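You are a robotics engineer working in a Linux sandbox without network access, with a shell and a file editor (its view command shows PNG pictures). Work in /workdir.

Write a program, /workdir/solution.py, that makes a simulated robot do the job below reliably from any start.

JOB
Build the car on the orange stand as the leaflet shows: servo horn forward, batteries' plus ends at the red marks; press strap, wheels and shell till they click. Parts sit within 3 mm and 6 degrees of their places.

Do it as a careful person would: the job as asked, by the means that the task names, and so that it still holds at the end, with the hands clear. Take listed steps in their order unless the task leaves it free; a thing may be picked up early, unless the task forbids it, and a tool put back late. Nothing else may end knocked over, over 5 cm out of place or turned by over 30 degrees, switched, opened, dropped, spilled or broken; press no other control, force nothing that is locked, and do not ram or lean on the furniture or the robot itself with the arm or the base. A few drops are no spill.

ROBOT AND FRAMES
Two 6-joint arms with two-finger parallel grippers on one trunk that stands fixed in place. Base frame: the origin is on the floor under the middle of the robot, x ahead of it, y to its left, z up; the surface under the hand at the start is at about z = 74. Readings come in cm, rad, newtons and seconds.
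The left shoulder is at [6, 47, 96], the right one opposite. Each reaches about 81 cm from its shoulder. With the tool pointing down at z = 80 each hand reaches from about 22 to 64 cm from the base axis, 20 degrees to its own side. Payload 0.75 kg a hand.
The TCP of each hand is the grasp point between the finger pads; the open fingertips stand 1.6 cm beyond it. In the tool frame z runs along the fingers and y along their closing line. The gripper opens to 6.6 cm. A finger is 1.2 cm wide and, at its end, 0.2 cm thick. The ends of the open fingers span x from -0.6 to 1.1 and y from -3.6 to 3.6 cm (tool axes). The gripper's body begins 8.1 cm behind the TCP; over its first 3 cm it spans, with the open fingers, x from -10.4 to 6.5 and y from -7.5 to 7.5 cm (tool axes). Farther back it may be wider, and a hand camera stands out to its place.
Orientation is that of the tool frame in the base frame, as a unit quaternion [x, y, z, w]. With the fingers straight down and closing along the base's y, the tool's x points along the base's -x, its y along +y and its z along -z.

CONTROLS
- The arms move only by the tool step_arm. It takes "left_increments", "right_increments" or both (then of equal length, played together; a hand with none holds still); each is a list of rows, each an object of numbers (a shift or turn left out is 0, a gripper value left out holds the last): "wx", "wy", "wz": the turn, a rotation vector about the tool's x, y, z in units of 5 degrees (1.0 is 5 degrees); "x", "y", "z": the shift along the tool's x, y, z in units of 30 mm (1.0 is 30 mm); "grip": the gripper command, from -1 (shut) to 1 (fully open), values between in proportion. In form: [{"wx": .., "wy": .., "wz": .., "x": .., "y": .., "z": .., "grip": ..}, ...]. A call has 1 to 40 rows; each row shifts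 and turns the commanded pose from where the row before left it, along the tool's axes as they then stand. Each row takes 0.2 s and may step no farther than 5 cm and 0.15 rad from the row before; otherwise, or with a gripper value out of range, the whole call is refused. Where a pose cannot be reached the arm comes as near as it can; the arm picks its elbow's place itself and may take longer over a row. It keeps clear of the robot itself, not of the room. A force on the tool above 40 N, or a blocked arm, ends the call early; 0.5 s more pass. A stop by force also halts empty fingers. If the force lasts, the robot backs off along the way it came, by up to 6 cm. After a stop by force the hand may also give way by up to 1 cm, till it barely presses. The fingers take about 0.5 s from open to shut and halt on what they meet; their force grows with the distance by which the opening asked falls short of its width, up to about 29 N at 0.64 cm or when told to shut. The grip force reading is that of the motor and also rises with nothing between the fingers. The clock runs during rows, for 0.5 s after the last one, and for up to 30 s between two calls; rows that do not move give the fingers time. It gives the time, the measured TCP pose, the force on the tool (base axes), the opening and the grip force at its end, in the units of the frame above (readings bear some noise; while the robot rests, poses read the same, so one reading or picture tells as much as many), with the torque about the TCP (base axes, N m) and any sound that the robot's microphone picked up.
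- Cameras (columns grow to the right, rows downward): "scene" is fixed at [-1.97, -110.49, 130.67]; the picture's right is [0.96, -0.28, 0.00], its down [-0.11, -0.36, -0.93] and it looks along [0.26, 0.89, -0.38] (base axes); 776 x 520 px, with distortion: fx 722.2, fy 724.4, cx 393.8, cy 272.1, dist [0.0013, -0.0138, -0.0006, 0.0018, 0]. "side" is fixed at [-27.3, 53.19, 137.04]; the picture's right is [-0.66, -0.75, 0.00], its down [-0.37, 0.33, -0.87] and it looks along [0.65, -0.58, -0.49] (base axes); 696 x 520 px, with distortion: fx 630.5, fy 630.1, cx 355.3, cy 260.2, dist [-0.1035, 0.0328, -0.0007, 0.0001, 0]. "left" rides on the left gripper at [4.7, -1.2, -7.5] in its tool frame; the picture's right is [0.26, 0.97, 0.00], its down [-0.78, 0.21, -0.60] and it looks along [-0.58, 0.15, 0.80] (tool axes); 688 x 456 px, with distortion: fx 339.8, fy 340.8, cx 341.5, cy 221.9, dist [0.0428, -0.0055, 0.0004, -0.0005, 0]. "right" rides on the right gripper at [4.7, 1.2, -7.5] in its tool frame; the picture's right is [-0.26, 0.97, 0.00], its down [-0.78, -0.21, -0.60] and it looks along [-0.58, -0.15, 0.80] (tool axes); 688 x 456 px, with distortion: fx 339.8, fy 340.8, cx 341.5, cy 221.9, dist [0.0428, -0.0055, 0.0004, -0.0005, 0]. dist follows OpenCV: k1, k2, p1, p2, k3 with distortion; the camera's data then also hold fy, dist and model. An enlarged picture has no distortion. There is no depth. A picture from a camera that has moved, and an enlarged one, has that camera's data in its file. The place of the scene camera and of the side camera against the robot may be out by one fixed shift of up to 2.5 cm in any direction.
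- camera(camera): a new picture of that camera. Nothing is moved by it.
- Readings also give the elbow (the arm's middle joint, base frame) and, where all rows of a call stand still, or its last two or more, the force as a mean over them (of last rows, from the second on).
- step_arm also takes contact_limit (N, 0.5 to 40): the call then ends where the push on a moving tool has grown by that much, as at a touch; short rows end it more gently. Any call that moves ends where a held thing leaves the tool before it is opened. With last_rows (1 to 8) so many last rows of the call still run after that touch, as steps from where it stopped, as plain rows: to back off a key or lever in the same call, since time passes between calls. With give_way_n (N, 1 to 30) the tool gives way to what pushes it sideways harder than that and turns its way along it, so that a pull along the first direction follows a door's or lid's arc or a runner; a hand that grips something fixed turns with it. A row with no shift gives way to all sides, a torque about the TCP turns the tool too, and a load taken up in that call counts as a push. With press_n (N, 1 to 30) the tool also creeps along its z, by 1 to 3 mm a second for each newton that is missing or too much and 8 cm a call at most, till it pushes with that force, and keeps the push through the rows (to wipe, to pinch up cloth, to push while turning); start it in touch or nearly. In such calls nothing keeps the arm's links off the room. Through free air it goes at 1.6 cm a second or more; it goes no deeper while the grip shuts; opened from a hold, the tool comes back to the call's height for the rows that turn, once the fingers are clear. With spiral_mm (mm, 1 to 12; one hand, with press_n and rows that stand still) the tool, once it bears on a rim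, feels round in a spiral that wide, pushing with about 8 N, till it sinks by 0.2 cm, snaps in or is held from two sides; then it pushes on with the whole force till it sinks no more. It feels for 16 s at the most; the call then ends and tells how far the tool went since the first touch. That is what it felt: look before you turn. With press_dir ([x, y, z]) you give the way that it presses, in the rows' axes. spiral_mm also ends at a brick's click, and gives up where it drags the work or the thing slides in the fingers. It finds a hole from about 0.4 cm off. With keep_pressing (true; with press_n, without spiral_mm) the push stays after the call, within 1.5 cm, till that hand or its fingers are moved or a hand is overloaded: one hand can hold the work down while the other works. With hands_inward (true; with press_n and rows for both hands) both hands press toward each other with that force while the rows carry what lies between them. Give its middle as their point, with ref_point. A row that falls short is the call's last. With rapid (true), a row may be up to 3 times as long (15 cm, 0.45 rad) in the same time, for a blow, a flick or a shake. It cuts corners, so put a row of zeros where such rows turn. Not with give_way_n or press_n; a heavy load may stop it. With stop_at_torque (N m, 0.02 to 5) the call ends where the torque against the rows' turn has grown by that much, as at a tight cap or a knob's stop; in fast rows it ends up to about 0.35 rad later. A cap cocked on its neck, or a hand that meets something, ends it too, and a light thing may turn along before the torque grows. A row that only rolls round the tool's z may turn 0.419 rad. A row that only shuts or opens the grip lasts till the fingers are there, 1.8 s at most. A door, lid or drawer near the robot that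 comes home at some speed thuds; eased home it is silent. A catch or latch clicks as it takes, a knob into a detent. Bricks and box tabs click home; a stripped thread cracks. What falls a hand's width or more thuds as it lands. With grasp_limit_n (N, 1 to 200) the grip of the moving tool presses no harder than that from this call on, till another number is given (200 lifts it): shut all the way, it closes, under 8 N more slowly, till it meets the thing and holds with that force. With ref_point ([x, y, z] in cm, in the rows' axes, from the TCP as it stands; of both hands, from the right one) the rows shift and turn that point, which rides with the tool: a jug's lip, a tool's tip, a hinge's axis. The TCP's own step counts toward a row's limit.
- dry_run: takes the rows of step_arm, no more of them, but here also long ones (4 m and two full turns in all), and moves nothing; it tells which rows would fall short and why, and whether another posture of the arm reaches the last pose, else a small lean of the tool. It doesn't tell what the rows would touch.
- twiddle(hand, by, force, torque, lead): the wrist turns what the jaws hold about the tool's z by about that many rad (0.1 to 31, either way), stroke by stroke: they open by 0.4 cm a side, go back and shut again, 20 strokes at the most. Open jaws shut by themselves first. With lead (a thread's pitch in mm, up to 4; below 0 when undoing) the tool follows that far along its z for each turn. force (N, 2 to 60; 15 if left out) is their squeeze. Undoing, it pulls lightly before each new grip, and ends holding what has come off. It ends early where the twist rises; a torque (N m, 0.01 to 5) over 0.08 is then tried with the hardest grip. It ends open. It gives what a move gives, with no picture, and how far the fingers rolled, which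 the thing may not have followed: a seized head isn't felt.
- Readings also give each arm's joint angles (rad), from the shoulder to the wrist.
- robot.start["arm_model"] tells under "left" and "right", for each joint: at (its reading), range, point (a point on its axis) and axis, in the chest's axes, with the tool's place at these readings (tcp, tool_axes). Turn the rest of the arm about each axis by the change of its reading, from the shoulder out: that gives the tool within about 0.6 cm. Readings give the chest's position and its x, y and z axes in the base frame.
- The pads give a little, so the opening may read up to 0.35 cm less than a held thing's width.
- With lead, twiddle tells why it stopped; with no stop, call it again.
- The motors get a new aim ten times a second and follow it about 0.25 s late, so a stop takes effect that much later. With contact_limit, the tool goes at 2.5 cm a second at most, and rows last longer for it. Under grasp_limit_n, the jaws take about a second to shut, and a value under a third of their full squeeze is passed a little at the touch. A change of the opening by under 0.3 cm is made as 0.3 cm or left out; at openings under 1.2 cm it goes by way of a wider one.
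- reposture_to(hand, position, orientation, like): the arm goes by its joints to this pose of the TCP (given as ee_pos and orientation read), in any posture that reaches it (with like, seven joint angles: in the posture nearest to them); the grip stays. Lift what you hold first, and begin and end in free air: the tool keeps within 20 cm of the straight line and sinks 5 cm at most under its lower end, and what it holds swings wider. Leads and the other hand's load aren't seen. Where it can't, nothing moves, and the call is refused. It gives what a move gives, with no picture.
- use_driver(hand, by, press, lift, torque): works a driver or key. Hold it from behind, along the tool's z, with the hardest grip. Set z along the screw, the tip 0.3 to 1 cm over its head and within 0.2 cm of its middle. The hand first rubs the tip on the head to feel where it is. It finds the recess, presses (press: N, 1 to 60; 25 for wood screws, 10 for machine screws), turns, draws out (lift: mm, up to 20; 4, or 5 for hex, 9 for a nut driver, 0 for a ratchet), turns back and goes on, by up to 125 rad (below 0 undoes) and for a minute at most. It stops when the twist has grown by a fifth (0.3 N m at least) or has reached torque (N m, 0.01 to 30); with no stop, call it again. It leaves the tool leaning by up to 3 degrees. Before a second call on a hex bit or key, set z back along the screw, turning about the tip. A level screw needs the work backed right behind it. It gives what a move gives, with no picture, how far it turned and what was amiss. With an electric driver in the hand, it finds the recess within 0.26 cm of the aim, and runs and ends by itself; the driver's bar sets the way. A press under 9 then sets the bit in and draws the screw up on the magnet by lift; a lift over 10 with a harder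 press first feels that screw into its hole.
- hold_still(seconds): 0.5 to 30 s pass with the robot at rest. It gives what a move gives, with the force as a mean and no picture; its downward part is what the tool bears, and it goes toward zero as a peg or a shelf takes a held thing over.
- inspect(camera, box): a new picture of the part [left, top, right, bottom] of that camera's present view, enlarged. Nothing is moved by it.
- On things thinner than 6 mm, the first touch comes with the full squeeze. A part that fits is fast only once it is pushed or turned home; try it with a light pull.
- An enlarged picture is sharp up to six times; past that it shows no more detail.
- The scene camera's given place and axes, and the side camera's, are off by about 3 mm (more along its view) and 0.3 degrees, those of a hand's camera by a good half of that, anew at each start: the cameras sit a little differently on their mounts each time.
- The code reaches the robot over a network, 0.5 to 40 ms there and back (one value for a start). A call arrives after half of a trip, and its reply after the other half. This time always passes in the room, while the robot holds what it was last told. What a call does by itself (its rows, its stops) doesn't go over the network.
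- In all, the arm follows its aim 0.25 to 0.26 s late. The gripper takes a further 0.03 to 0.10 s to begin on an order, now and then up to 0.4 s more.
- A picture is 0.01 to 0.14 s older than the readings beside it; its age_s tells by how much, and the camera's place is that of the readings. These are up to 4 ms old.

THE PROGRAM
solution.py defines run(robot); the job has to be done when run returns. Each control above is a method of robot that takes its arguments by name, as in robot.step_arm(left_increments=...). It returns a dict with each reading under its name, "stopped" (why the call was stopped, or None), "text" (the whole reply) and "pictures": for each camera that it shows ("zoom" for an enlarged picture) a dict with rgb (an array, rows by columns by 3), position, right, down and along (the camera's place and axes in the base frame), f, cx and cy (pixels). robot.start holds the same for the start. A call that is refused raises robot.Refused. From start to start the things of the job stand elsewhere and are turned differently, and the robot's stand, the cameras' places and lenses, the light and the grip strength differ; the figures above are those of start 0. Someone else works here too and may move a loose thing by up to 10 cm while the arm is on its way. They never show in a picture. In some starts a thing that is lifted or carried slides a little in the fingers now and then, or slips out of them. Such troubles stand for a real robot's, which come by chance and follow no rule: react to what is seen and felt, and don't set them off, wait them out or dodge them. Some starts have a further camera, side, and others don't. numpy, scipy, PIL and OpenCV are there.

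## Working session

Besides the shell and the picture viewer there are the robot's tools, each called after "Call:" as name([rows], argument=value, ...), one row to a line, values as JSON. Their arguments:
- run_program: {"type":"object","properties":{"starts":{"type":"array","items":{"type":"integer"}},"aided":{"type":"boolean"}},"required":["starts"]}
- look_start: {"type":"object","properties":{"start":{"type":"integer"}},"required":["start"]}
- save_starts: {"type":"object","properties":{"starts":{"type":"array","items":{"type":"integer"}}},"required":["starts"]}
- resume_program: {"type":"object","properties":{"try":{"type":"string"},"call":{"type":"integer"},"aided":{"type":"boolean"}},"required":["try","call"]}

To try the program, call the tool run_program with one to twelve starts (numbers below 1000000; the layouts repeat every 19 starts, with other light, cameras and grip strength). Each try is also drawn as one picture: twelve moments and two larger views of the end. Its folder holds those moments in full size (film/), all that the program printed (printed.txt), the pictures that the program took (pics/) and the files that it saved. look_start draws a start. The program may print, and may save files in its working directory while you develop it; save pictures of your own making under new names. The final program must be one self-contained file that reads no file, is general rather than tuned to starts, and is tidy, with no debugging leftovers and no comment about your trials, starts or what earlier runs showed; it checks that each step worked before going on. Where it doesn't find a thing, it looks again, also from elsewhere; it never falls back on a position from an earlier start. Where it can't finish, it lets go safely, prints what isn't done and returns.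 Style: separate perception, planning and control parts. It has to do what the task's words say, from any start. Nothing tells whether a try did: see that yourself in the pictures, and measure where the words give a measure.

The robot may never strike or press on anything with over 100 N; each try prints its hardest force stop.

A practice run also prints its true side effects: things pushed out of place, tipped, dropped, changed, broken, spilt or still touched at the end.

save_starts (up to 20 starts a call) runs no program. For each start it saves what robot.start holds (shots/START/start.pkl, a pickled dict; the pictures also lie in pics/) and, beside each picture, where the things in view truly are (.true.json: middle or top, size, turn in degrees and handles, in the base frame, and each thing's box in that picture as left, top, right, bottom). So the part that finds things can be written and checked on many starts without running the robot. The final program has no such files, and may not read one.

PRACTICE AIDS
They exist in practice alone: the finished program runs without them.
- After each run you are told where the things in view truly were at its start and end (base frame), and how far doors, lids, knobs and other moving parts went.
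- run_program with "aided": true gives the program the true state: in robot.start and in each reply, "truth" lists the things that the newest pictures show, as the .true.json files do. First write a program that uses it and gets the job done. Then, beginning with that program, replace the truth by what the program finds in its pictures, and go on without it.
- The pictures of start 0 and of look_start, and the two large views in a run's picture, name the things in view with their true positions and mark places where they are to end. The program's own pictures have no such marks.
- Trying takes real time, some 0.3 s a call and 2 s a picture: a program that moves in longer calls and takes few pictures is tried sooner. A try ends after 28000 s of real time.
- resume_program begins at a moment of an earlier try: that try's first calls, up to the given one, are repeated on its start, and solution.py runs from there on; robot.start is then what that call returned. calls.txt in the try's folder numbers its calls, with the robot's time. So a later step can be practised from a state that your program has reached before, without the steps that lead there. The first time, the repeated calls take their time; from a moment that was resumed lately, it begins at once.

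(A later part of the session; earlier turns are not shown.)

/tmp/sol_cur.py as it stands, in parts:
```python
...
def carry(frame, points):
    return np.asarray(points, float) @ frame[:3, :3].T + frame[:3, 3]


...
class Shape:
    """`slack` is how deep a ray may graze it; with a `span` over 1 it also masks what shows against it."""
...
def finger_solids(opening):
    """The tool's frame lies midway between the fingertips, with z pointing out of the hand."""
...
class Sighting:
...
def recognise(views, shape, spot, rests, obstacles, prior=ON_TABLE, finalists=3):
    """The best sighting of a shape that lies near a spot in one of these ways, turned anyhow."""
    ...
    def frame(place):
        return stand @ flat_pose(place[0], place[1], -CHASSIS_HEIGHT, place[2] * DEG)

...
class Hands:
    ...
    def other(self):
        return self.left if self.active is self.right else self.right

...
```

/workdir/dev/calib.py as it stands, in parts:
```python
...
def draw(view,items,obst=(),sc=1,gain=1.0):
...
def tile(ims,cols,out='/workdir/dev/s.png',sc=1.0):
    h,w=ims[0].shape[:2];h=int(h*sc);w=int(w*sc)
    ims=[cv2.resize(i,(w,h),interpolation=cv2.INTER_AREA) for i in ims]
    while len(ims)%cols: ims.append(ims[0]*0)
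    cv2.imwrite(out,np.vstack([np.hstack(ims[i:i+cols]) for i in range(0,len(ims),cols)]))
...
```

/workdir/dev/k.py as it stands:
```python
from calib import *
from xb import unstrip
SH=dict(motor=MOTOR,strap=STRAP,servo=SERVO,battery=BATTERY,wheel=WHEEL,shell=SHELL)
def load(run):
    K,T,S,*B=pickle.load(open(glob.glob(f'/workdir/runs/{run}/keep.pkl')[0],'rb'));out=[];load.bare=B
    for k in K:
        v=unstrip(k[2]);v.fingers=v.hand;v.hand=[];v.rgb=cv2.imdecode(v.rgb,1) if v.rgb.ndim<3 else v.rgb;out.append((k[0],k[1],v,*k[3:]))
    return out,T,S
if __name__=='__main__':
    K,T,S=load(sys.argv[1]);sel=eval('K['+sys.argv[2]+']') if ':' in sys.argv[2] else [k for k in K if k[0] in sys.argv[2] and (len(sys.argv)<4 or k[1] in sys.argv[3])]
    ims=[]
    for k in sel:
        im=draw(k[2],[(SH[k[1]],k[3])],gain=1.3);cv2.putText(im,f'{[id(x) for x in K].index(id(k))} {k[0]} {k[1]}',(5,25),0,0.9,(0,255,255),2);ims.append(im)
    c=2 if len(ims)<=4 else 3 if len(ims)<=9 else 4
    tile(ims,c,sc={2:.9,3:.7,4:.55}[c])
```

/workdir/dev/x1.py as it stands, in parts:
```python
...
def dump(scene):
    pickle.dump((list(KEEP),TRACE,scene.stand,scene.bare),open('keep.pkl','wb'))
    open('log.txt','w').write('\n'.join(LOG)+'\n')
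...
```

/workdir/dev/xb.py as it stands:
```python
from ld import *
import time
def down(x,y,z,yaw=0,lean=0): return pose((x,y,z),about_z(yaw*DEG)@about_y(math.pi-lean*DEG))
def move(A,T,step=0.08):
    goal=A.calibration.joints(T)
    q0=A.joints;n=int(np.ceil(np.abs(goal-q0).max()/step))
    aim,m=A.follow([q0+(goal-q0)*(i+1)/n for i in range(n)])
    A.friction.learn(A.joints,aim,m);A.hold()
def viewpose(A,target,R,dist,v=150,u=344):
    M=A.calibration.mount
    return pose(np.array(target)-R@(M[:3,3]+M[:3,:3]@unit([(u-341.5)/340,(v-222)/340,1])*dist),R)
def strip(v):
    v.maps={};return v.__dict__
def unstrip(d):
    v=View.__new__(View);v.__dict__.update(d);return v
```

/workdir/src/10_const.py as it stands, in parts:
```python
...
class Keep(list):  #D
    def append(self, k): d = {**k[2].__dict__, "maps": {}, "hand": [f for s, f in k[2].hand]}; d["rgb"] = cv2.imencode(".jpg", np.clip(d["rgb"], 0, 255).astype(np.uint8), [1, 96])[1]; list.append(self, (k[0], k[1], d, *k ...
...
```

Call:
run_program(starts=[204,207,203], aided=true)

```text
start 204: the program ran to its end; ended at 308 s after 154 calls; force stops 0; side effects: none; picture: runs/060_start204/film.png
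truly, at the start (base frame, cm): club motor middle [34.3, 0.0, 74.8], turned -159.0 degrees; steering servo middle [45.3, 19.1, 74.9], turned -10.0 degrees; race battery middle [53.5, -19.6, 74.9], turned 90.0 degrees; race battery middle [53.5, -23.8, 74.9], turned 90.0 degrees; race battery middle [53.5, -28.0, 74.9], turned 90.0 degrees; race battery middle [53.5, -32.2, 74.9], turned 90.0 degrees; motor strap middle [49.4, 7.6, 74.6], turned 41.0 degrees; race wheel middle [39.5, -19.7, 75.6], turned 0.0 degrees; race wheel middle [39.5, -24.3, 75.6], turned 0.0 degrees; race wheel middle [39.5, 14.3, 75.6], turned -180.0 degrees; race wheel middle [39.5, 9.7, 75.6], turned -180.0 degrees; blue body shell middle [56.8, 30.2, 75.9], turned 6.0 degrees; model car leaflet middle [65.4, -7.3, 88.3], turned -88.0 degrees
truly, at the end (base frame, cm): club motor middle [52.2, -5.0, 80.0], turned -180.0 degrees; steering servo middle [45.3, 19.1, 74.9], turned -10.0 degrees; race battery middle [53.5, -19.6, 74.9], turned 90.0 degrees; race battery middle [53.5, -23.8, 74.9], turned 90.0 degrees; race battery middle [53.5, -28.0, 74.9], turned 90.0 degrees; race battery middle [53.5, -32.2, 74.9], turned 90.0 degrees; motor strap middle [49.4, 7.6, 74.6], turned 41.0 degrees; race wheel middle [39.5, -19.7, 75.6], turned 0.0 degrees; race wheel middle [39.5, -24.3, 75.6], turned 0.0 degrees; race wheel middle [39.5, 14.3, 75.6], turned -180.0 degrees; race wheel middle [39.5, 9.7, 75.6], turned -180.0 degrees; blue body shell middle [56.8, 30.2, 75.9], turned 6.0 degrees; white paint pot middle [63.8, -52.8, 76.2], turned -87.0 degrees; green paint pot middle [63.0, -58.0, 76.2], turned -85.0 degrees; junior prize cup middle [56.5, -72.5, 78.9], turned -81.0 degrees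; red paint pot middle [68.5, -50.5, 76.2], turned -110.0 degrees
Setback at the motor: the motor has moved
Setback at the motor: the motor has moved
Setback at the motor: the motor has moved
Setback at the motor: the motor has moved
Setback at the motor: the motor has moved
~~~~~~~~^^
  File "/tmp/sol_cur.py", line 2178, in build
    self.advance(step)
    ~~~~~~~~~~~~^^^^^^
  File "/workdir/dev/x9.py", line 6, in advance
    if ld.STEPS.index(step)>=N[0]: raise TimeoutError('enough')
                                   ^^^^^^^^^^^^^^^^^^^^^^^^^^^^
TimeoutError: enough

time 158 sim 308.1 moves 8 setbacks 5 MB 270

start 207: the program ran to its end; ended at 270 s after 128 calls; force stops 0; side effects: none; picture: runs/060_start207/film.png
truly, at the start (base frame, cm): club motor middle [24.2, 6.7, 74.8], turned -21.0 degrees; steering servo middle [41.4, 18.4, 74.9], turned 35.0 degrees; race battery middle [43.5, -14.6, 74.9], turned 90.0 degrees; race battery middle [43.5, -18.8, 74.9], turned 90.0 degrees; race battery middle [43.5, -23.0, 74.9], turned 90.0 degrees; race battery middle [43.5, -27.2, 74.9], turned 90.0 degrees; motor strap middle [32.5, 10.1, 74.6], turned 79.0 degrees; race wheel middle [29.5, -14.7, 75.6], turned 0.0 degrees; race wheel middle [29.5, -19.3, 75.6], turned 0.0 degrees; race wheel middle [29.5, 19.3, 75.6], turned 180.0 degrees; race wheel middle [29.5, 14.7, 75.6], turned 180.0 degrees; blue body shell middle [34.9, 35.1, 75.9], turned -122.0 degrees; model car leaflet middle [55.5, -2.4, 88.3], turned -88.0 degrees
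truly, at the end (base frame, cm): club motor middle [42.1, 0.0, 80.0], turned -180.0 degrees; steering servo middle [41.4, 18.4, 74.9], turned 35.0 degrees; race battery middle [43.5, -14.6, 74.9], turned 90.0 degrees; race battery middle [43.5, -18.8, 74.9], turned 90.0 degrees; race battery middle [43.5, -23.0, 74.9], turned 90.0 degrees; race battery middle [43.5, -27.2, 74.9], turned 90.0 degrees; motor strap middle [32.5, 10.1, 74.6], turned 79.0 degrees; race wheel middle [29.5, -14.7, 75.6], turned 0.0 degrees; race wheel middle [29.5, -19.3, 75.6], turned 0.0 degrees; race wheel middle [29.5, 19.3, 75.6], turned 180.0 degrees; race wheel middle [29.5, 14.7, 75.6], turned 180.0 degrees; blue body shell middle [34.9, 35.1, 75.9], turned -122.0 degrees; green paint pot middle [53.0, -53.0, 76.2], turned -85.0 degrees; white paint pot middle [53.8, -47.8, 76.2], turned -87.0 degrees; junior prize cup middle [46.5, -67.5, 78.9], turned -81.0 degrees; red paint pot middle [58.5, -45.5, 76.2], turned -110.0 degrees
Setback at the motor: the motor is not where it was
~~~~~~~~^^
  File "/tmp/sol_cur.py", line 2178, in build
    self.advance(step)
    ~~~~~~~~~~~~^^^^^^
  File "/workdir/dev/x9.py", line 6, in advance
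    if ld.STEPS.index(step)>=N[0]: raise TimeoutError('enough')
                                   ^^^^^^^^^^^^^^^^^^^^^^^^^^^^
TimeoutError: enough

time 129 sim 270.3 moves 2 setbacks 1 MB 309

start 203: the program ran to its end; ended at 212 s after 117 calls; force stops 0; side effects: none; picture: runs/060_start203/film.png
truly, at the start (base frame, cm): club motor middle [36.4, 13.9, 74.8], turned -9.0 degrees; steering servo middle [49.0, -1.7, 74.9], turned 13.0 degrees; race battery middle [53.5, -24.6, 74.9], turned 90.0 degrees; race battery middle [53.5, -28.8, 74.9], turned 90.0 degrees; race battery middle [53.5, -33.0, 74.9], turned 90.0 degrees; race battery middle [53.5, -37.2, 74.9], turned 90.0 degrees; motor strap middle [53.3, 3.7, 74.6], turned -114.0 degrees; race wheel middle [39.5, -24.7, 75.6], turned 0.0 degrees; race wheel middle [39.5, -29.3, 75.6], turned 0.0 degrees; race wheel middle [39.5, 9.3, 75.6], turned 180.0 degrees; race wheel middle [39.5, 4.7, 75.6], turned 180.0 degrees; blue body shell middle [51.2, 22.3, 75.9], turned -52.0 degrees; model car leaflet middle [66.4, -10.0, 88.3], turned -90.0 degrees
truly, at the end (base frame, cm): club motor middle [52.2, -10.0, 80.0], turned 180.0 degrees; steering servo middle [49.0, -1.7, 74.9], turned 13.0 degrees; race battery middle [53.5, -24.6, 74.9], turned 90.0 degrees; race battery middle [53.5, -28.8, 74.9], turned 90.0 degrees; race battery middle [53.5, -33.0, 74.9], turned 90.0 degrees; race battery middle [53.5, -37.2, 74.9], turned 90.0 degrees; motor strap middle [53.3, 3.7, 74.6], turned -114.0 degrees; race wheel middle [39.5, -24.7, 75.6], turned 0.0 degrees; race wheel middle [39.5, -29.3, 75.6], turned 0.0 degrees; race wheel middle [39.5, 9.3, 75.6], turned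 180.0 degrees; race wheel middle [39.5, 4.7, 75.6], turned 180.0 degrees; blue body shell middle [51.2, 22.3, 75.9], turned -52.0 degrees; white paint pot middle [63.8, -57.8, 76.2], turned -87.0 degrees; green paint pot middle [63.0, -63.0, 76.2], turned -85.0 degrees; junior prize cup middle [56.5, -77.5, 78.9], turned -81.0 degrees
~~~~~~~~^^
  File "/tmp/sol_cur.py", line 2178, in build
    self.advance(step)
    ~~~~~~~~~~~~^^^^^^
  File "/workdir/dev/x9.py", line 6, in advance
    if ld.STEPS.index(step)>=N[0]: raise TimeoutError('enough')
                                   ^^^^^^^^^^^^^^^^^^^^^^^^^^^^
TimeoutError: enough

time 88 sim 211.9 moves 2 setbacks 0 MB 282
```

```bash
cd /workdir; for s in 204 207 203; do echo == $s; grep -v "settle\|heel\|laid" runs/060_start$s/log.txt | cut -c1-170 | head -62; done; cat dev/kp.py
```

```text
== 204
fingers right [-0.11 -0.17  0.24] 0.97
fingers left [-0.25  0.06  0.02] 0.96
stand right [49.22 -5.01 79.24] yaw 0 up 1.00  0.93 0.70 0.95
stand left [49.24 -4.99 79.22] yaw 0 up 1.00  0.89 0.72 0.98
leaflet [ 9.67 -2.92] 1.66
   rack (12, 60) [ 39.97 -21.97  74.  ] yaw 0 up 1.00  1.00 0.79 1.00
   rack (12, 60) [ 52.83 -22.17  74.  ] yaw 0 up 1.00  0.68 0.59 0.85
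   rack (40, 130) [ 53.93 -26.05  74.  ] yaw 0 up 1.00  0.94 0.41 0.95
   rack (12, 60) [39.98 11.99 74.  ] yaw 0 up 1.00  1.00 0.89 1.00
   see strap [49.92  7.64 74.63] yaw -49 up 1.00  0.94 0.80 1.00
   see servo [56.79 24.21 74.85] yaw 95 up 1.00  0.43 0.52 0.79
   see servo [45.82 19.12 74.85] yaw -100 up 1.00  0.98 0.86 0.43
   see motor [43.83 -5.92 75.3 ] yaw -88 up 1.00  0.14 0.33 0.01
 search ['shell', 'servo', 'motor', 'battery'] [36.5 -5. ] left True
   see motor [34.43 -0.1  74.77] yaw 21 up 1.00  0.78 0.65 1.00
   see battery [ 54.04 -23.76  74.92] yaw 0 up 1.00  0.86 0.62 1.00
   see battery [ 54.05 -27.96  74.92] yaw 0 up 1.00  0.85 0.59 1.00
   see battery [ 54.03 -19.54  74.92] yaw 0 up 1.00  0.86 0.60 1.00
 search ['shell', 'servo', 'battery'] [49. 25.] left True
   see shell [57.27 30.26 74.  ] yaw -84 up 1.00  0.95 0.67 0.96
   see servo [45.8  19.1  74.85] yaw -99 up 1.00  0.96 0.75 1.00
 search ['battery'] [54.5 -5.5] left True
 search ['battery'] [ 33.5 -21.5] right True
   see battery [ 54.07 -32.15  74.92] yaw 0 up 1.00  0.92 0.65 1.00
## motor right True from [34.43 -0.1  74.77] to [52.45 -5.   80.21] cost 4.67 call 14
   see motor [34.57 -0.26 75.  ] yaw 20 up 0.00  0.59 0.69 1.00
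!! Setback the motor has moved call 16
## motor right False from [34.57 -0.26 75.  ] to [ 36.74 -12.85  74.94] cost 19.33 call 17
   see motor [34.53 -0.33 74.99] yaw 21 up 0.00  0.59 0.45 1.00
  grasp 3.14 3.41 from 4.71 [ 0.07  0.06 -0.  ]
  route 2 35 [80.  79.6 79.4 79.3 79.2 79.3 79.4 79.6 79.9]
  hold [-0.24  0.09  0.49] [ 0.24  4.74 -0.43] 0.81 0.32 0.98
## motor right True from [ 37.   -13.    74.77] to [52.45 -5.   80.21] cost 4.32 call 36
   see motor [ 36.79 -12.87  75.  ] yaw -120 up 0.71  0.64 0.46 1.00
!! Setback the motor has moved call 37
## motor right False from [ 36.79 -12.87  75.  ] to [ 45.76 -22.85  74.94] cost 10.91 call 38
   see motor [ 36.63 -12.74  75.  ] yaw -120 up -0.00  0.55 0.52 1.00
!! Setback the motor has moved call 39
## motor right False from [ 36.63 -12.74  75.  ] to [ 36.2  -13.5   74.94] cost 17.34 call 40
   see motor [ 36.76 -12.82  75.  ] yaw -120 up 0.00  0.67 0.46 1.00
  grasp 3.14 3.41 from 5.21 [ 0.04 -0.06  0.06]
  route 2 26 [78.5 79.4 78.6 78.  77.7 77.7 78.  78.8 80. ]
  hold [-0.03  0.09 -0.01] [-0.02 -6.07  0.35] 0.64 0.26 0.98
## motor right True from [ 36.5  -13.5   74.77] to [52.45 -5.   80.21] cost 4.42 call 58
   see motor [ 36.99 -13.48  75.  ] yaw -89 up 0.00  0.72 0.79 1.00
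!! Setback the motor has moved call 59
## motor right False from [ 36.99 -13.48  75.  ] to [ 36.7  -14.    74.94] cost 17.31 call 60
   see motor [ 37.05 -13.47  74.77] yaw -90 up 1.00  0.72 0.58 1.00
!! Setback the motor has moved call 62
## motor right True from [ 37.05 -13.47  74.77] to [52.45 -5.   80.21] cost 4.36 call 63
   see motor [ 37.06 -13.47  74.77] yaw -91 up 1.00  0.78 0.67 1.00
  grasp 1.85 2.00 from 3.80 [-0.02 -0.05 -0.05]
  route 4 31 [79.1 79.1 79.  79.  79.  79.  79.  79.1 80.9 82.4 82.7]
  hold [-0.03 -0.01  0.07] [1.   3.13 0.98] 0.81 0.84 1.00
  stand [-0.03  0.03  0.04] -0.07 0.83 [0.59 0.37 0.34 0.37 0.37]
  room 0.34 4.92
  stand [-0.02 -0.01  0.  ] -0.04 0.89 [0.62 0.39 0.36 0.42 0.37]
  stand [-0.01  0.02 -0.04] 0.07 0.86 [0.65 0.39 0.41 0.38 0.43]
  seated motor [ 0.07 -0.    0.02] 0.15 0.83 0.81 1.00 [(-5.0, 80.0, 180)]
Traceback (most recent call last):
  File "/workdir/dev/x1.py", line 24, in run
    try: ld.run(robot)
== 207
fingers right [ 0.2   0.04 -0.17] 0.98
fingers left [-0.12 -0.25  0.13] 0.98
stand right [37.2   1.   79.24] yaw 0 up 1.00  0.85 0.71 0.65
stand left [37.18 -0.95 79.25] yaw 0 up 1.00  0.94 0.66 0.85
leaflet [ 9.67 -2.67] 2.69
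   rack (12, 60) [27.98 17.97 74.  ] yaw 179 up 1.00  1.00 0.94 1.00
   rack (40, 130) [ 41.99 -19.99  74.  ] yaw -179 up 1.00  1.00 0.42 0.88
   see shell [33.47 36.13 74.  ] yaw 147 up 1.00  0.91 0.55 0.63
   see strap [31.06 11.16 74.64] yaw -10 up 1.00  0.98 0.87 1.00
   see servo [39.92 19.45 74.85] yaw -54 up 1.00  0.89 0.70 1.00
   see motor [23.11  7.63 74.77] yaw 158 up 1.00  0.82 0.71 1.00
   rack (12, 60) [ 27.98 -16.01  74.  ] yaw 0 up 1.00  0.98 0.85 0.73
   see battery [ 42.05 -17.77  74.92] yaw 0 up 1.00  0.86 0.71 1.00
   see battery [ 42.04 -13.55  74.92] yaw 0 up 1.00  0.91 0.69 1.00
 search ['battery'] [38.5 34.5] left True
 search ['battery'] [20.  30.5] left True
 search ['battery'] [ 29.5 -21. ] right True
   see battery [ 42.07 -26.18  74.92] yaw 0 up 1.00  0.82 0.74 1.00
   see battery [ 42.07 -22.01  74.92] yaw 0 up 1.00  0.89 0.76 1.00
## motor left True from [23.11  7.63 74.77] to [40.43  1.   80.21] cost 2.82 call 15
   see motor [20.21 10.28 75.  ] yaw -58 up 0.71  0.05 -0.09 0.56
   see motor [19.96 10.56 75.  ] yaw -59 up 0.00  0.05 0.06 0.48
!! Lost the motor is not where it was call 23
 search ['motor'] [22.81  7.75] left True
   askew motor [35.68  1.46 79.98] yaw -30 up 0.81  0.15 0.64 1.00 [([24.7, -1.7, 74.8], 0, -15.0)]
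   askew motor [34.34  1.32 80.43] yaw -74 up 0.39  0.17 0.55 1.00 [([24.7, -1.7, 74.8], 0, -15.0)]
 search ['motor'] [22.5  2. ] left True
   see motor [23.4  -0.78 75.  ] yaw 161 up 0.00  0.60 0.64 0.99
   askew motor [34.99  1.58 80.59] yaw -5 up 0.26  0.29 0.71 1.00 [([24.7, -1.7, 74.8], 0, -15.0)]
   askew motor None [([24.7, -1.7, 74.8], 0, -15.0)]
   askew motor [23.58 -0.69 74.78] yaw 164 up 1.00  0.68 0.46 1.00 [([24.7, -1.7, 74.8], 0, -15.0)]
   askew flat [23.59 -0.7  74.77] yaw 164 up 1.00  0.69 0.46 1.00 True
## motor left True from [23.59 -0.7  74.77] to [40.43  1.   80.21] cost 2.32 call 32
   see motor [23.59 -0.78 74.77] yaw 164 up 1.00  0.79 0.77 1.00
  grasp 1.86 2.00 from 3.80 [ 0.02  0.07 -0.06]
  route 2 51 [79.9 82.9 82.7 82.7 82.7 82.7 82.7 82.8 83. ]
  hold [-0.05 -0.01  0.02] [-0.28 -1.01 -0.74] 0.73 0.46 0.99
  stand [-0.    0.03  0.03] -0.04 0.90 [0.66 0.38 0.37 0.45 0.34]
  room 0.28 1.99
  stand [-0.02  0.02  0.04] -0.05 0.87 [0.64 0.39 0.32 0.45 0.33]
  stand [ 0.01 -0.02  0.02] 0.06 0.82 [0.58 0.36 0.35 0.35 0.32]
  seated motor [-0.02 -0.04  0.01] 0.11 0.75 0.84 1.00 [(0.0, 80.0, 0)]
Traceback (most recent call last):
  File "/workdir/dev/x1.py", line 24, in run
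    try: ld.run(robot)
         ~~~~~~^^^^^^^
  File "/tmp/sol_cur.py", line 2400, in run
    builder.build()
    ~~~~~~~~~~~~~^^
  File "/tmp/sol_cur.py", line 2178, in build
    self.advance(step)
    ~~~~~~~~~~~~^^^^^^
  File "/workdir/dev/x9.py", line 6, in advance
    if ld.STEPS.index(step)>=N[0]: raise TimeoutError('enough')
                                   ^^^^^^^^^^^^^^^^^^^^^^^^^^^^
TimeoutError: enough

== 203
fingers right [ 0.02  0.06 -0.13] 0.84
fingers left [ 0.03 -0.06 -0.07] 0.88
stand right [49.21 -9.02 79.23] yaw 0 up 1.00  0.94 0.65 0.86
stand left [49.27 -8.97 79.21] yaw 0 up 1.00  0.91 0.72 0.97
leaflet [10.75 -0.25] -0.24
   rack (12, 60) [ 39.97 -25.95  74.  ] yaw 0 up 1.00  1.00 0.80 1.00
   rack (12, 60) [ 52.83 -26.17  74.  ] yaw 0 up 1.00  0.69 0.62 0.91
   rack (40, 130) [ 53.89 -30.04  74.  ] yaw 179 up 1.00  0.96 0.42 0.74
   rack (12, 60) [40.01  8.   74.  ] yaw 0 up 1.00  0.99 0.86 1.00
   see strap [53.8   4.72 74.63] yaw -23 up 1.00  0.95 0.64 1.00
   see servo [45.03 21.33 74.79] yaw -36 up -0.00  0.32 0.58 0.99
   see servo [49.5  -0.51 74.85] yaw -76 up 1.00  0.90 0.57 1.00
   see motor [37.22 14.93 74.77] yaw 170 up 1.00  0.76 0.60 0.99
 search ['shell', 'battery'] [36.5 -5. ] left True
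   see battery [ 54.03 -23.51  74.92] yaw 0 up 1.00  0.84 0.34 1.00
   see battery [ 54.03 -27.72  74.92] yaw 0 up 1.00  0.86 0.57 0.92
 search ['shell', 'battery'] [54.5 -5.5] left True
 search ['shell', 'battery'] [ 39. -22.] right True
   see battery [ 54.07 -36.16  74.92] yaw 0 up 1.00  0.86 0.70 1.00
   see battery [ 54.08 -31.99  74.92] yaw 0 up 1.00  0.88 0.71 1.00
 search ['shell'] [ 30.5 -18.5] right True
 search ['shell'] [50.  24.5] left True
   see shell [51.65 23.3  74.  ] yaw -142 up 1.00  0.95 0.54 1.00
## motor left False from [37.22 14.93 74.77] to [37.    0.   74.77] cost 4.53 call 16
   see motor [37.24 14.89 74.77] yaw 170 up 1.00  0.60 0.45 1.00
  grasp 1.86 2.00 from 3.80 [ 0.09  0.17 -0.02]
  route 2 15 [78.4 80.  80.  80.1 80.1 80.1 80.1 80.1 80.1 80.1 80.1 80.1 80.  80.  76.9]
  hold [-0.05 -0.   -0.05] [-1.1   6.43 -1.18] 0.69 0.52 0.99
## motor right True from [37.    0.   74.77] to [52.44 -9.01 80.21] cost 2.09 call 36
   see motor [36.98 -0.13 74.77] yaw 118 up 1.00  0.74 0.66 1.00
  grasp 1.86 2.00 from 3.80 [ 0.03 -0.08  0.01]
  route 4 36 [78.9 78.9 78.9 78.9 78.9 78.9 78.9 78.9 82.5]
  hold [-0.06 -0.01  0.02] [ 0.37 -1.41  0.67] 0.78 0.42 1.00
  stand [0.01 0.04 0.03] 0.08 0.90 [0.66 0.39 0.37 0.44 0.37]
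  room 0.28 1.39
  stand [-0.    0.01  0.03] -0.03 0.90 [0.67 0.42 0.35 0.48 0.34]
  stand [-0.01  0.   -0.03] -0.05 0.86 [0.62 0.36 0.4  0.38 0.4 ]
  seated motor [ 0.07 -0.02  0.01] 0.12 0.79 0.80 1.00 [(-10.0, 80.0, 0)]
Traceback (most recent call last):
  File "/workdir/dev/x1.py", line 24, in run
    try: ld.run(robot)
         ~~~~~~^^^^^^^
  File "/tmp/sol_cur.py", line 2400, in run
    builder.build()
    ~~~~~~~~~~~~~^^
  File "/tmp/sol_cur.py", line 2178, in build
    self.advance(step)
    ~~~~~~~~~~~~^^^^^^
  File "/workdir/dev/x9.py", line 6, in advance
    if ld.STEPS.index(step)>=N[0]: raise TimeoutError('enough')
                                   ^^^^^^^^^^^^^^^^^^^^^^^^^^^^
TimeoutError: enough

from k import *
st=pickle.load(open('/workdir/shots/17/start.pkl','rb'))
K,T,S=load(sys.argv[1])
L={s:Linkage(st['arm_model'][s],pose(st["chest position"])) for s in ('left','right')}
for i,(side,rows,opt,r,aim,tool) in enumerate(T):
    l=L[side]
    rd=pose(r[side+'_ee_pos'],Rotation.from_quat(r[side+'_orientation']).as_matrix())
    q=l.joints(rd);qa=l.joints(aim)
    J=np.array([difference(l.tool(q+s),l.tool(q)) for s in 1e-6*np.eye(6)]).T/1e-6
    W=np.r_[np.array(r[side+'_force'])/100,r[side+'_wrist_torque']]
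    e=wrap(qa-q)/DEG
    if abs(e[0])>0.6 or abs(e[3])>1 or e[1]>0.3 or r['stopped']:
        print(i,side[0],'err',e.round(1),'tau',(-J.T@W).round(1),'F',r[side+'_force'],'M',r[side+'_wrist_torque'],r.get('heard',''),'STOP' if r['stopped'] else '')
```

```bash
cd /workdir/dev; cat k.py; cat show.py | head -40; ls ../runs/*/keep.pkl | wc -l; ls -d ../runs/05[0-7]* | tr '\n' ' '; cat dr.py | head -70
```

```text
from calib import *
from xb import unstrip
SH=dict(motor=MOTOR,strap=STRAP,servo=SERVO,battery=BATTERY,wheel=WHEEL,shell=SHELL)
def load(run):
    K,T,S,*B=pickle.load(open(glob.glob(f'/workdir/runs/{run}/keep.pkl')[0],'rb'));out=[];load.bare=B
    for k in K:
        v=unstrip(k[2]);v.fingers=v.hand;v.hand=[];v.rgb=cv2.imdecode(v.rgb,1) if v.rgb.ndim<3 else v.rgb;out.append((k[0],k[1],v,*k[3:]))
    return out,T,S
if __name__=='__main__':
    K,T,S=load(sys.argv[1]);sel=eval('K['+sys.argv[2]+']') if ':' in sys.argv[2] else [k for k in K if k[0] in sys.argv[2] and (len(sys.argv)<4 or k[1] in sys.argv[3])]
    ims=[]
    for k in sel:
        im=draw(k[2],[(SH[k[1]],k[3])],gain=1.3);cv2.putText(im,f'{[id(x) for x in K].index(id(k))} {k[0]} {k[1]}',(5,25),0,0.9,(0,255,255),2);ims.append(im)
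    c=2 if len(ims)<=4 else 3 if len(ims)<=9 else 4
    tile(ims,c,sc={2:.9,3:.7,4:.55}[c])
import pickle,cv2,numpy as np,sys
def sheet(ims,cols,sc=1.0,out='/workdir/dev/s.png',labels=None):
    o=[]
    for i,im in enumerate(ims):
        im=cv2.resize(np.ascontiguousarray(im[:,:,::-1]),(int(688*sc),int(456*sc)),interpolation=cv2.INTER_AREA)
        if labels: cv2.putText(im,str(labels[i]),(4,16),0,0.55,(0,255,255),2)
        o.append(im)
    while len(o)%cols:o.append(o[0]*0)
    cv2.imwrite(out,np.vstack([np.hstack(o[i:i+cols]) for i in range(0,len(o),cols)]))
116
../runs/050_start177 ../runs/050_start178 ../runs/050_start179 ../runs/050_start180 ../runs/051_start181 ../runs/051_start182 ../runs/051_start183 ../runs/051_start184 ../runs/052_start185 ../runs/052_start186 ../runs/052_start187 ../runs/052_start188 ../runs/053_start189 ../runs/053_start190 ../runs/053_start191 ../runs/053_start192 ../runs/054_start193 ../runs/054_start194 ../runs/054_start195 ../runs/054_start196 ../runs/055_start197 ../runs/055_start198 ../runs/055_start199 ../runs/055_start200 ../runs/056_start102 ../runs/056_start106 ../runs/056_start129 ../runs/056_start4 ../runs/057_start14 ../runs/057_start4 ../runs/057_start6 ../runs/057_start9 from xb import *
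for d,c in (('025_start4',343),('028_start102',421),('028_start106',548),('030_start114',341),('032_start129',383)):
    T=pickle.load(open(f'/workdir/runs/{d}/keep.pkl','rb'))[1]
    print(d)
    for k in range(c-7,c+1):
        s,rows,_,r,aim,tool=T[k]
        print('  ',k,'t %.1f rows %d'%(r['t'],len(rows)),tool[:3,3],'lean %d'%(math.acos(-tool[2,2])/DEG),'w',r[s+'_grip_width'],'F',r[s+'_gripper_force'],r.get('heard',''),(r['stopped'] or '')[:50])
```

```bash
cd /workdir/dev; cat > e2.py <<'E'
from k import *
import os
out=[]
runs=[d.split('/')[-2] for d in sorted(glob.glob('/workdir/runs/*/keep.pkl'))]
for r in runs:
    if int(r[:3])<38: continue
    try: K,T,S=load(r)
    except Exception as e: print(r,e);continue
    for i,k in enumerate(K):
        if k[0]=='identify' and k[1]=='motor':
            v,f=k[2],k[3]
            if f[2,3]>75.3: continue
            v.rgb=v.rgb.astype(np.float32)
            out.append((r,i,v,f))
print(len(out))
res=[]
for r,i,v,f in out:
    v.hand=[(Shape(finger_solids(6.59),-0.08),h) for h in v.fingers]
    spot=np.r_[carry(f,MOTOR.middle)[:2],74]
    a=recognise([v],MOTOR,spot,MOTORS.rests[:1],[],finalists=3)
    if a.edges<0.35: continue
    b=recognise([v],MOTOR,spot,MOTORS.rests[1:],[],finalists=11)
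    print(r,i,'d %.0f'%np.linalg.norm(v.frame[:3,3]-spot),'up %.2f %.2f %.2f | other(%.2f) %.2f %.2f %.2f | diff %.2f'%(a.edges,a.colours,a.crispness,b.frame[2,2],b.edges,b.colours,b.crispness,a.merit-b.merit),'<<<' if a.merit<b.merit else '',flush=True)
    v.maps={};v.hand=[];v.rgb=v.rgb.astype(np.uint8)
    res.append((r,i,v.__dict__,a.frame,b.frame,a.merit-b.merit))
pickle.dump(res,open('/tmp/motors.pkl','wb'))
E
T=570 ./r e2.py > /tmp/m.out; wc -l /tmp/m.out; awk '{print $0}' /tmp/m.out | sort -k15,15n | head -50
```

```text
199 /tmp/m.out
038_start4 4 d 31 up 0.73 0.67 0.52 | other(0.71) 0.50 0.65 0.34 | diff 0.25 
038_start7 6 d 30 up 0.77 0.64 0.56 | other(-0.00) 0.66 0.62 0.46 | diff 0.12 
039_start102 115 d 36 up 0.38 -0.16 0.22 | other(-0.00) 0.28 -0.05 0.21 | diff -0.01 <<<
039_start102 137 d 37 up 0.40 -0.16 0.22 | other(0.71) 0.27 -0.03 0.16 | diff 0.00 
039_start102 182 d 38 up 0.40 -0.16 0.23 | other(-0.00) 0.31 -0.08 0.20 | diff 0.01 
039_start102 340 d 37 up 0.38 -0.16 0.22 | other(0.00) 0.28 -0.07 0.17 | diff 0.01 
039_start102 359 d 37 up 0.40 -0.16 0.23 | other(0.71) 0.26 -0.05 0.15 | diff 0.03 
039_start102 371 d 38 up 0.36 0.59 0.27 | other(0.71) 0.40 0.56 0.26 | diff -0.01 <<<
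039_start102 372 d 37 up 0.40 -0.18 0.23 | other(0.71) 0.27 -0.05 0.18 | diff 0.01 
039_start102 400 d 32 up 0.79 0.63 0.57 | other(-0.00) 0.71 0.62 0.50 | diff 0.10 
039_start102 42 d 37 up 0.39 0.65 0.37 | other(0.71) 0.50 0.59 0.38 | diff -0.04 <<<
039_start102 438 d 37 up 0.35 -0.17 0.21 | other(0.00) 0.29 -0.05 0.21 | diff -0.06 <<<
039_start102 494 d 37 up 0.44 0.52 0.28 | other(0.71) 0.53 0.55 0.37 | diff -0.12 <<<
039_start102 509 d 37 up 0.39 0.25 0.29 | other(0.71) 0.40 0.26 0.26 | diff -0.03 <<<
039_start102 541 d 69 up 0.52 0.42 0.38 | other(0.71) 0.12 0.96 0.09 | diff -0.15 <<<
039_start102 561 d 31 up 0.76 0.65 0.58 | other(-0.00) 0.71 0.62 0.51 | diff 0.08 
039_start102 584 d 32 up 0.81 0.61 0.57 | other(-0.00) 0.72 0.59 0.51 | diff 0.10 
039_start102 585 d 32 up 0.79 0.61 0.57 | other(-0.00) 0.73 0.59 0.52 | diff 0.08 
039_start102 608 d 32 up 0.81 0.62 0.58 | other(-0.00) 0.70 0.60 0.50 | diff 0.13 
039_start102 609 d 32 up 0.82 0.61 0.59 | other(-0.00) 0.72 0.60 0.52 | diff 0.11 
039_start102 630 d 31 up 0.81 0.62 0.58 | other(-0.00) 0.72 0.61 0.51 | diff 0.10 
039_start102 642 d 32 up 0.79 0.62 0.57 | other(-0.00) 0.71 0.59 0.52 | diff 0.10 
039_start102 9 d 30 up 0.73 0.65 0.54 | other(-0.00) 0.64 0.64 0.42 | diff 0.10 
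039_start102 95 d 35 up 0.40 -0.18 0.23 | other(0.71) 0.28 -0.06 0.16 | diff -0.00 <<<
039_start129 14 d 14 up 0.74 0.56 0.52 | other(0.00) 0.43 0.66 0.28 | diff 0.22 
039_start129 16 d 14 up 0.57 0.66 0.36 | other(0.71) 0.47 0.59 0.29 | diff 0.18 
039_start129 5 d 32 up 0.72 0.58 0.49 | other(-0.00) 0.52 0.61 0.33 | diff 0.17 
039_start135 14 d 29 up 0.69 0.35 0.47 | other(0.00) 0.61 0.33 0.40 | diff 0.09 
039_start135 17 d 14 up 0.69 0.36 0.41 | other(0.00) 0.52 0.40 0.34 | diff 0.12 
039_start135 19 d 14 up 0.70 0.62 0.47 | other(-0.00) 0.45 0.67 0.29 | diff 0.21 
039_start144 17 d 14 up 0.75 0.57 0.54 | other(-0.00) 0.63 0.66 0.45 | diff 0.03 
039_start144 19 d 14 up 0.69 0.65 0.41 | other(0.71) 0.48 0.60 0.29 | diff 0.26 
039_start144 4 d 26 up 0.72 0.89 0.46 | other(0.00) 0.63 0.97 0.39 | diff 0.02 
039_start144 8 d 30 up 0.75 0.66 0.50 | other(0.71) 0.49 0.61 0.33 | diff 0.31 
040_start102 8 d 30 up 0.73 0.65 0.54 | other(0.71) 0.59 0.69 0.39 | diff 0.11 
040_start4 4 d 31 up 0.74 0.67 0.53 | other(0.71) 0.50 0.66 0.34 | diff 0.26 
040_start6 5 d 27 up 0.79 0.51 0.53 | other(0.00) 0.47 0.62 0.29 | diff 0.21 
040_start9 4 d 31 up 0.68 0.64 0.46 | other(-0.00) 0.48 0.61 0.29 | diff 0.23 
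041_start134 23 d 14 up 0.74 0.52 0.47 | other(-0.00) 0.46 0.68 0.28 | diff 0.13 
041_start134 25 d 14 up 0.79 0.73 0.49 | other(0.00) 0.59 0.76 0.41 | diff 0.17 
041_start134 8 d 38 up 0.69 0.60 0.44 | other(-0.00) 0.51 0.55 0.31 | diff 0.23 
041_start137 13 d 14 up 0.67 0.45 0.41 | other(-0.00) 0.48 0.54 0.30 | diff 0.11 
041_start137 15 d 14 up 0.77 0.63 0.57 | other(-0.00) 0.51 0.70 0.36 | diff 0.18 
041_start137 3 d 31 up 0.72 0.65 0.49 | other(0.71) 0.50 0.63 0.34 | diff 0.24 
041_start140 16 d 14 up 0.69 0.43 0.40 | other(-0.00) 0.47 0.51 0.30 | diff 0.14 
041_start140 5 d 32 up 0.40 0.64 0.23 | other(-0.00) 0.40 0.64 0.22 | diff 0.00 
041_start140 6 d 30 up 0.75 0.59 0.51 | other(-0.00) 0.61 0.59 0.39 | diff 0.13 
041_start148 15 d 14 up 0.70 0.59 0.48 | other(-0.00) 0.39 0.62 0.26 | diff 0.28 
041_start148 17 d 14 up 0.77 0.69 0.52 | other(0.00) 0.60 0.70 0.42 | diff 0.15 
041_start148 5 d 32 up 0.71 0.59 0.47 | other(-0.00) 0.46 0.61 0.28 | diff 0.23 
```

```bash
cd /workdir/dev; grep "^04[1-9]\|^05\|^06" /tmp/m.out | awk '{d=$(NF); if (d=="<<<") d=$(NF-1); print d, $0}' | sort -n | head -40; cat > e2.py <<'E'
from k import *
R=pickle.load(open('/tmp/motors.pkl','rb'))
R=[r for r in R if r[0]>='041'];R.sort(key=lambda r:r[-1])
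ims=[]
for r,i,d,a,b,df in [x for x in R if np.linalg.norm(x[2]['frame'][:3,3]-x[3][:3,3])<20][:8]:
    v=unstrip(d)
    for f in (a,b):
        im=draw(v,[(MOTOR,f)],gain=1.0);cv2.putText(im,f'{r} {i} {df:.2f}',(5,25),0,0.9,(0,255,255),2);ims.append(im)
tile(ims,4,sc=.55)
E
./r e2.py
```

```text
-0.33 056_start106 4 d 26 up 0.69 0.79 0.41 | other(0.00) 0.82 0.99 0.54 | diff -0.33 <<<
-0.18 060_start204 19 d 13 up 0.45 0.48 0.32 | other(0.71) 0.64 0.46 0.44 | diff -0.18 <<<
-0.16 048_start172 12 d 31 up 0.46 0.42 0.24 | other(-0.00) 0.57 0.47 0.29 | diff -0.16 <<<
-0.15 060_start204 21 d 13 up 0.52 0.47 0.42 | other(0.00) 0.68 0.46 0.51 | diff -0.15 <<<
-0.13 048_start173 19 d 24 up 0.39 0.22 0.30 | other(0.71) 0.48 0.26 0.31 | diff -0.13 <<<
-0.09 047_start160 3 d 31 up 0.53 0.80 0.29 | other(0.71) 0.59 0.84 0.32 | diff -0.09 <<<
-0.09 049_start173 12 d 25 up 0.42 0.46 0.26 | other(0.71) 0.53 0.44 0.43 | diff -0.09 <<<
-0.08 060_start204 20 d 14 up 0.55 0.45 0.39 | other(-0.00) 0.55 0.53 0.35 | diff -0.08 <<<
-0.07 049_start173 15 d 24 up 0.40 0.32 0.32 | other(0.71) 0.42 0.36 0.24 | diff -0.07 <<<
-0.04 060_start204 16 d 14 up 0.71 0.53 0.51 | other(0.00) 0.59 0.68 0.39 | diff -0.04 <<<
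-0.04 060_start204 25 d 14 up 0.78 0.67 0.53 | other(-0.00) 0.71 0.78 0.48 | diff -0.04 <<<
-0.02 047_start166 15 d 15 up 0.76 0.50 0.49 | other(0.00) 0.67 0.60 0.45 | diff -0.02 <<<
-0.02 060_start207 22 d 28 up 0.72 0.51 0.48 | other(0.00) 0.61 0.64 0.41 | diff -0.02 <<<
-0.00 050_start177 6 d 26 up 0.73 0.61 0.51 | other(0.00) 0.58 0.76 0.36 | diff -0.00 <<<
0.00 041_start140 5 d 32 up 0.40 0.64 0.23 | other(-0.00) 0.40 0.64 0.22 | diff 0.00 
0.01 044_start154 19 d 14 up 0.80 0.50 0.49 | other(-0.00) 0.64 0.65 0.42 | diff 0.01 
0.01 060_start204 23 d 14 up 0.80 0.71 0.56 | other(0.00) 0.72 0.79 0.47 | diff 0.01 
0.02 057_start9 29 d 28 up 0.38 0.30 0.28 | other(-0.00) 0.36 0.30 0.19 | diff 0.02 
0.02 060_start207 5 d 28 up 0.82 0.71 0.59 | other(0.00) 0.75 0.76 0.54 | diff 0.02 
0.03 044_start154 10 d 29 up 0.36 0.15 0.29 | other(-0.00) 0.29 0.18 0.19 | diff 0.03 
0.03 049_start173 22 d 14 up 0.85 0.52 0.56 | other(-0.00) 0.69 0.65 0.46 | diff 0.03 
0.04 052_start185 15 d 15 up 0.76 0.53 0.56 | other(0.00) 0.58 0.67 0.39 | diff 0.04 
0.06 045_start157 14 d 13 up 0.46 0.44 0.25 | other(0.00) 0.33 0.51 0.19 | diff 0.06 
0.06 048_start173 26 d 14 up 0.86 0.54 0.56 | other(-0.00) 0.68 0.66 0.45 | diff 0.06 
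0.06 051_start182 5 d 26 up 0.76 0.60 0.56 | other(-0.00) 0.62 0.69 0.44 | diff 0.06 
0.07 045_start155 4 d 31 up 0.63 0.28 0.40 | other(-0.00) 0.46 0.38 0.29 | diff 0.07 
0.07 050_start178 6 d 30 up 0.72 0.64 0.54 | other(-0.00) 0.66 0.63 0.45 | diff 0.07 
0.08 044_start153 32 d 27 up 0.73 0.56 0.53 | other(-0.00) 0.60 0.61 0.42 | diff 0.08 
0.08 051_start184 3 d 28 up 0.72 0.59 0.50 | other(-0.00) 0.65 0.57 0.43 | diff 0.08 
0.09 043_start13 3 d 28 up 0.76 0.59 0.52 | other(-0.00) 0.66 0.59 0.44 | diff 0.09 
0.09 045_start157 17 d 29 up 0.53 0.31 0.35 | other(0.71) 0.48 0.27 0.29 | diff 0.09 
0.09 048_start173 21 d 29 up 0.70 0.44 0.47 | other(-0.00) 0.61 0.44 0.41 | diff 0.09 
0.09 048_start174 4 d 30 up 0.66 0.31 0.41 | other(0.00) 0.46 0.42 0.30 | diff 0.09 
0.09 049_start171 20 d 14 up 0.66 0.45 0.37 | other(0.00) 0.52 0.50 0.31 | diff 0.09 
0.09 049_start173 17 d 29 up 0.70 0.43 0.47 | other(-0.00) 0.61 0.43 0.41 | diff 0.09 
0.10 047_start165 4 d 28 up 0.69 0.54 0.46 | other(-0.00) 0.58 0.55 0.39 | diff 0.10 
0.10 048_start171 20 d 14 up 0.65 0.45 0.37 | other(0.00) 0.50 0.50 0.30 | diff 0.10 
0.10 049_start175 14 d 14 up 0.72 0.57 0.47 | other(0.00) 0.51 0.67 0.33 | diff 0.10 
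0.11 041_start137 13 d 14 up 0.67 0.45 0.41 | other(-0.00) 0.48 0.54 0.30 | diff 0.11 
0.11 044_start153 35 d 14 up 0.79 0.68 0.52 | other(0.00) 0.65 0.71 0.41 | diff 0.11 /tmp/sol_cur.py:642: RuntimeWarning: divide by zero encountered in divide
  result = 2.5 * (red - green) / (red + green + 30)
/tmp/sol_cur.py:642: RuntimeWarning: invalid value encountered in divide
  result = 2.5 * (red - green) / (red + green + 30)
/tmp/sol_cur.py:696: RuntimeWarning: invalid value encountered in subtract
  drop = profiles[:, :-2] - profiles[:, 2:]
/tmp/sol_cur.py:700: RuntimeWarning: invalid value encountered in subtract
  self.offsets = steps[2:-2] + np.where(peak, (before - after) / np.minimum(2 * (before + after - 2 * here), -1e-9), 0)
/tmp/sol_cur.py:701: RuntimeWarning: invalid value encountered in divide
  self.strengths = np.where(peak, here / (here + 0.15), 0) * np.where(self.paints == "grey", 0.6, 1)[:, None]
```

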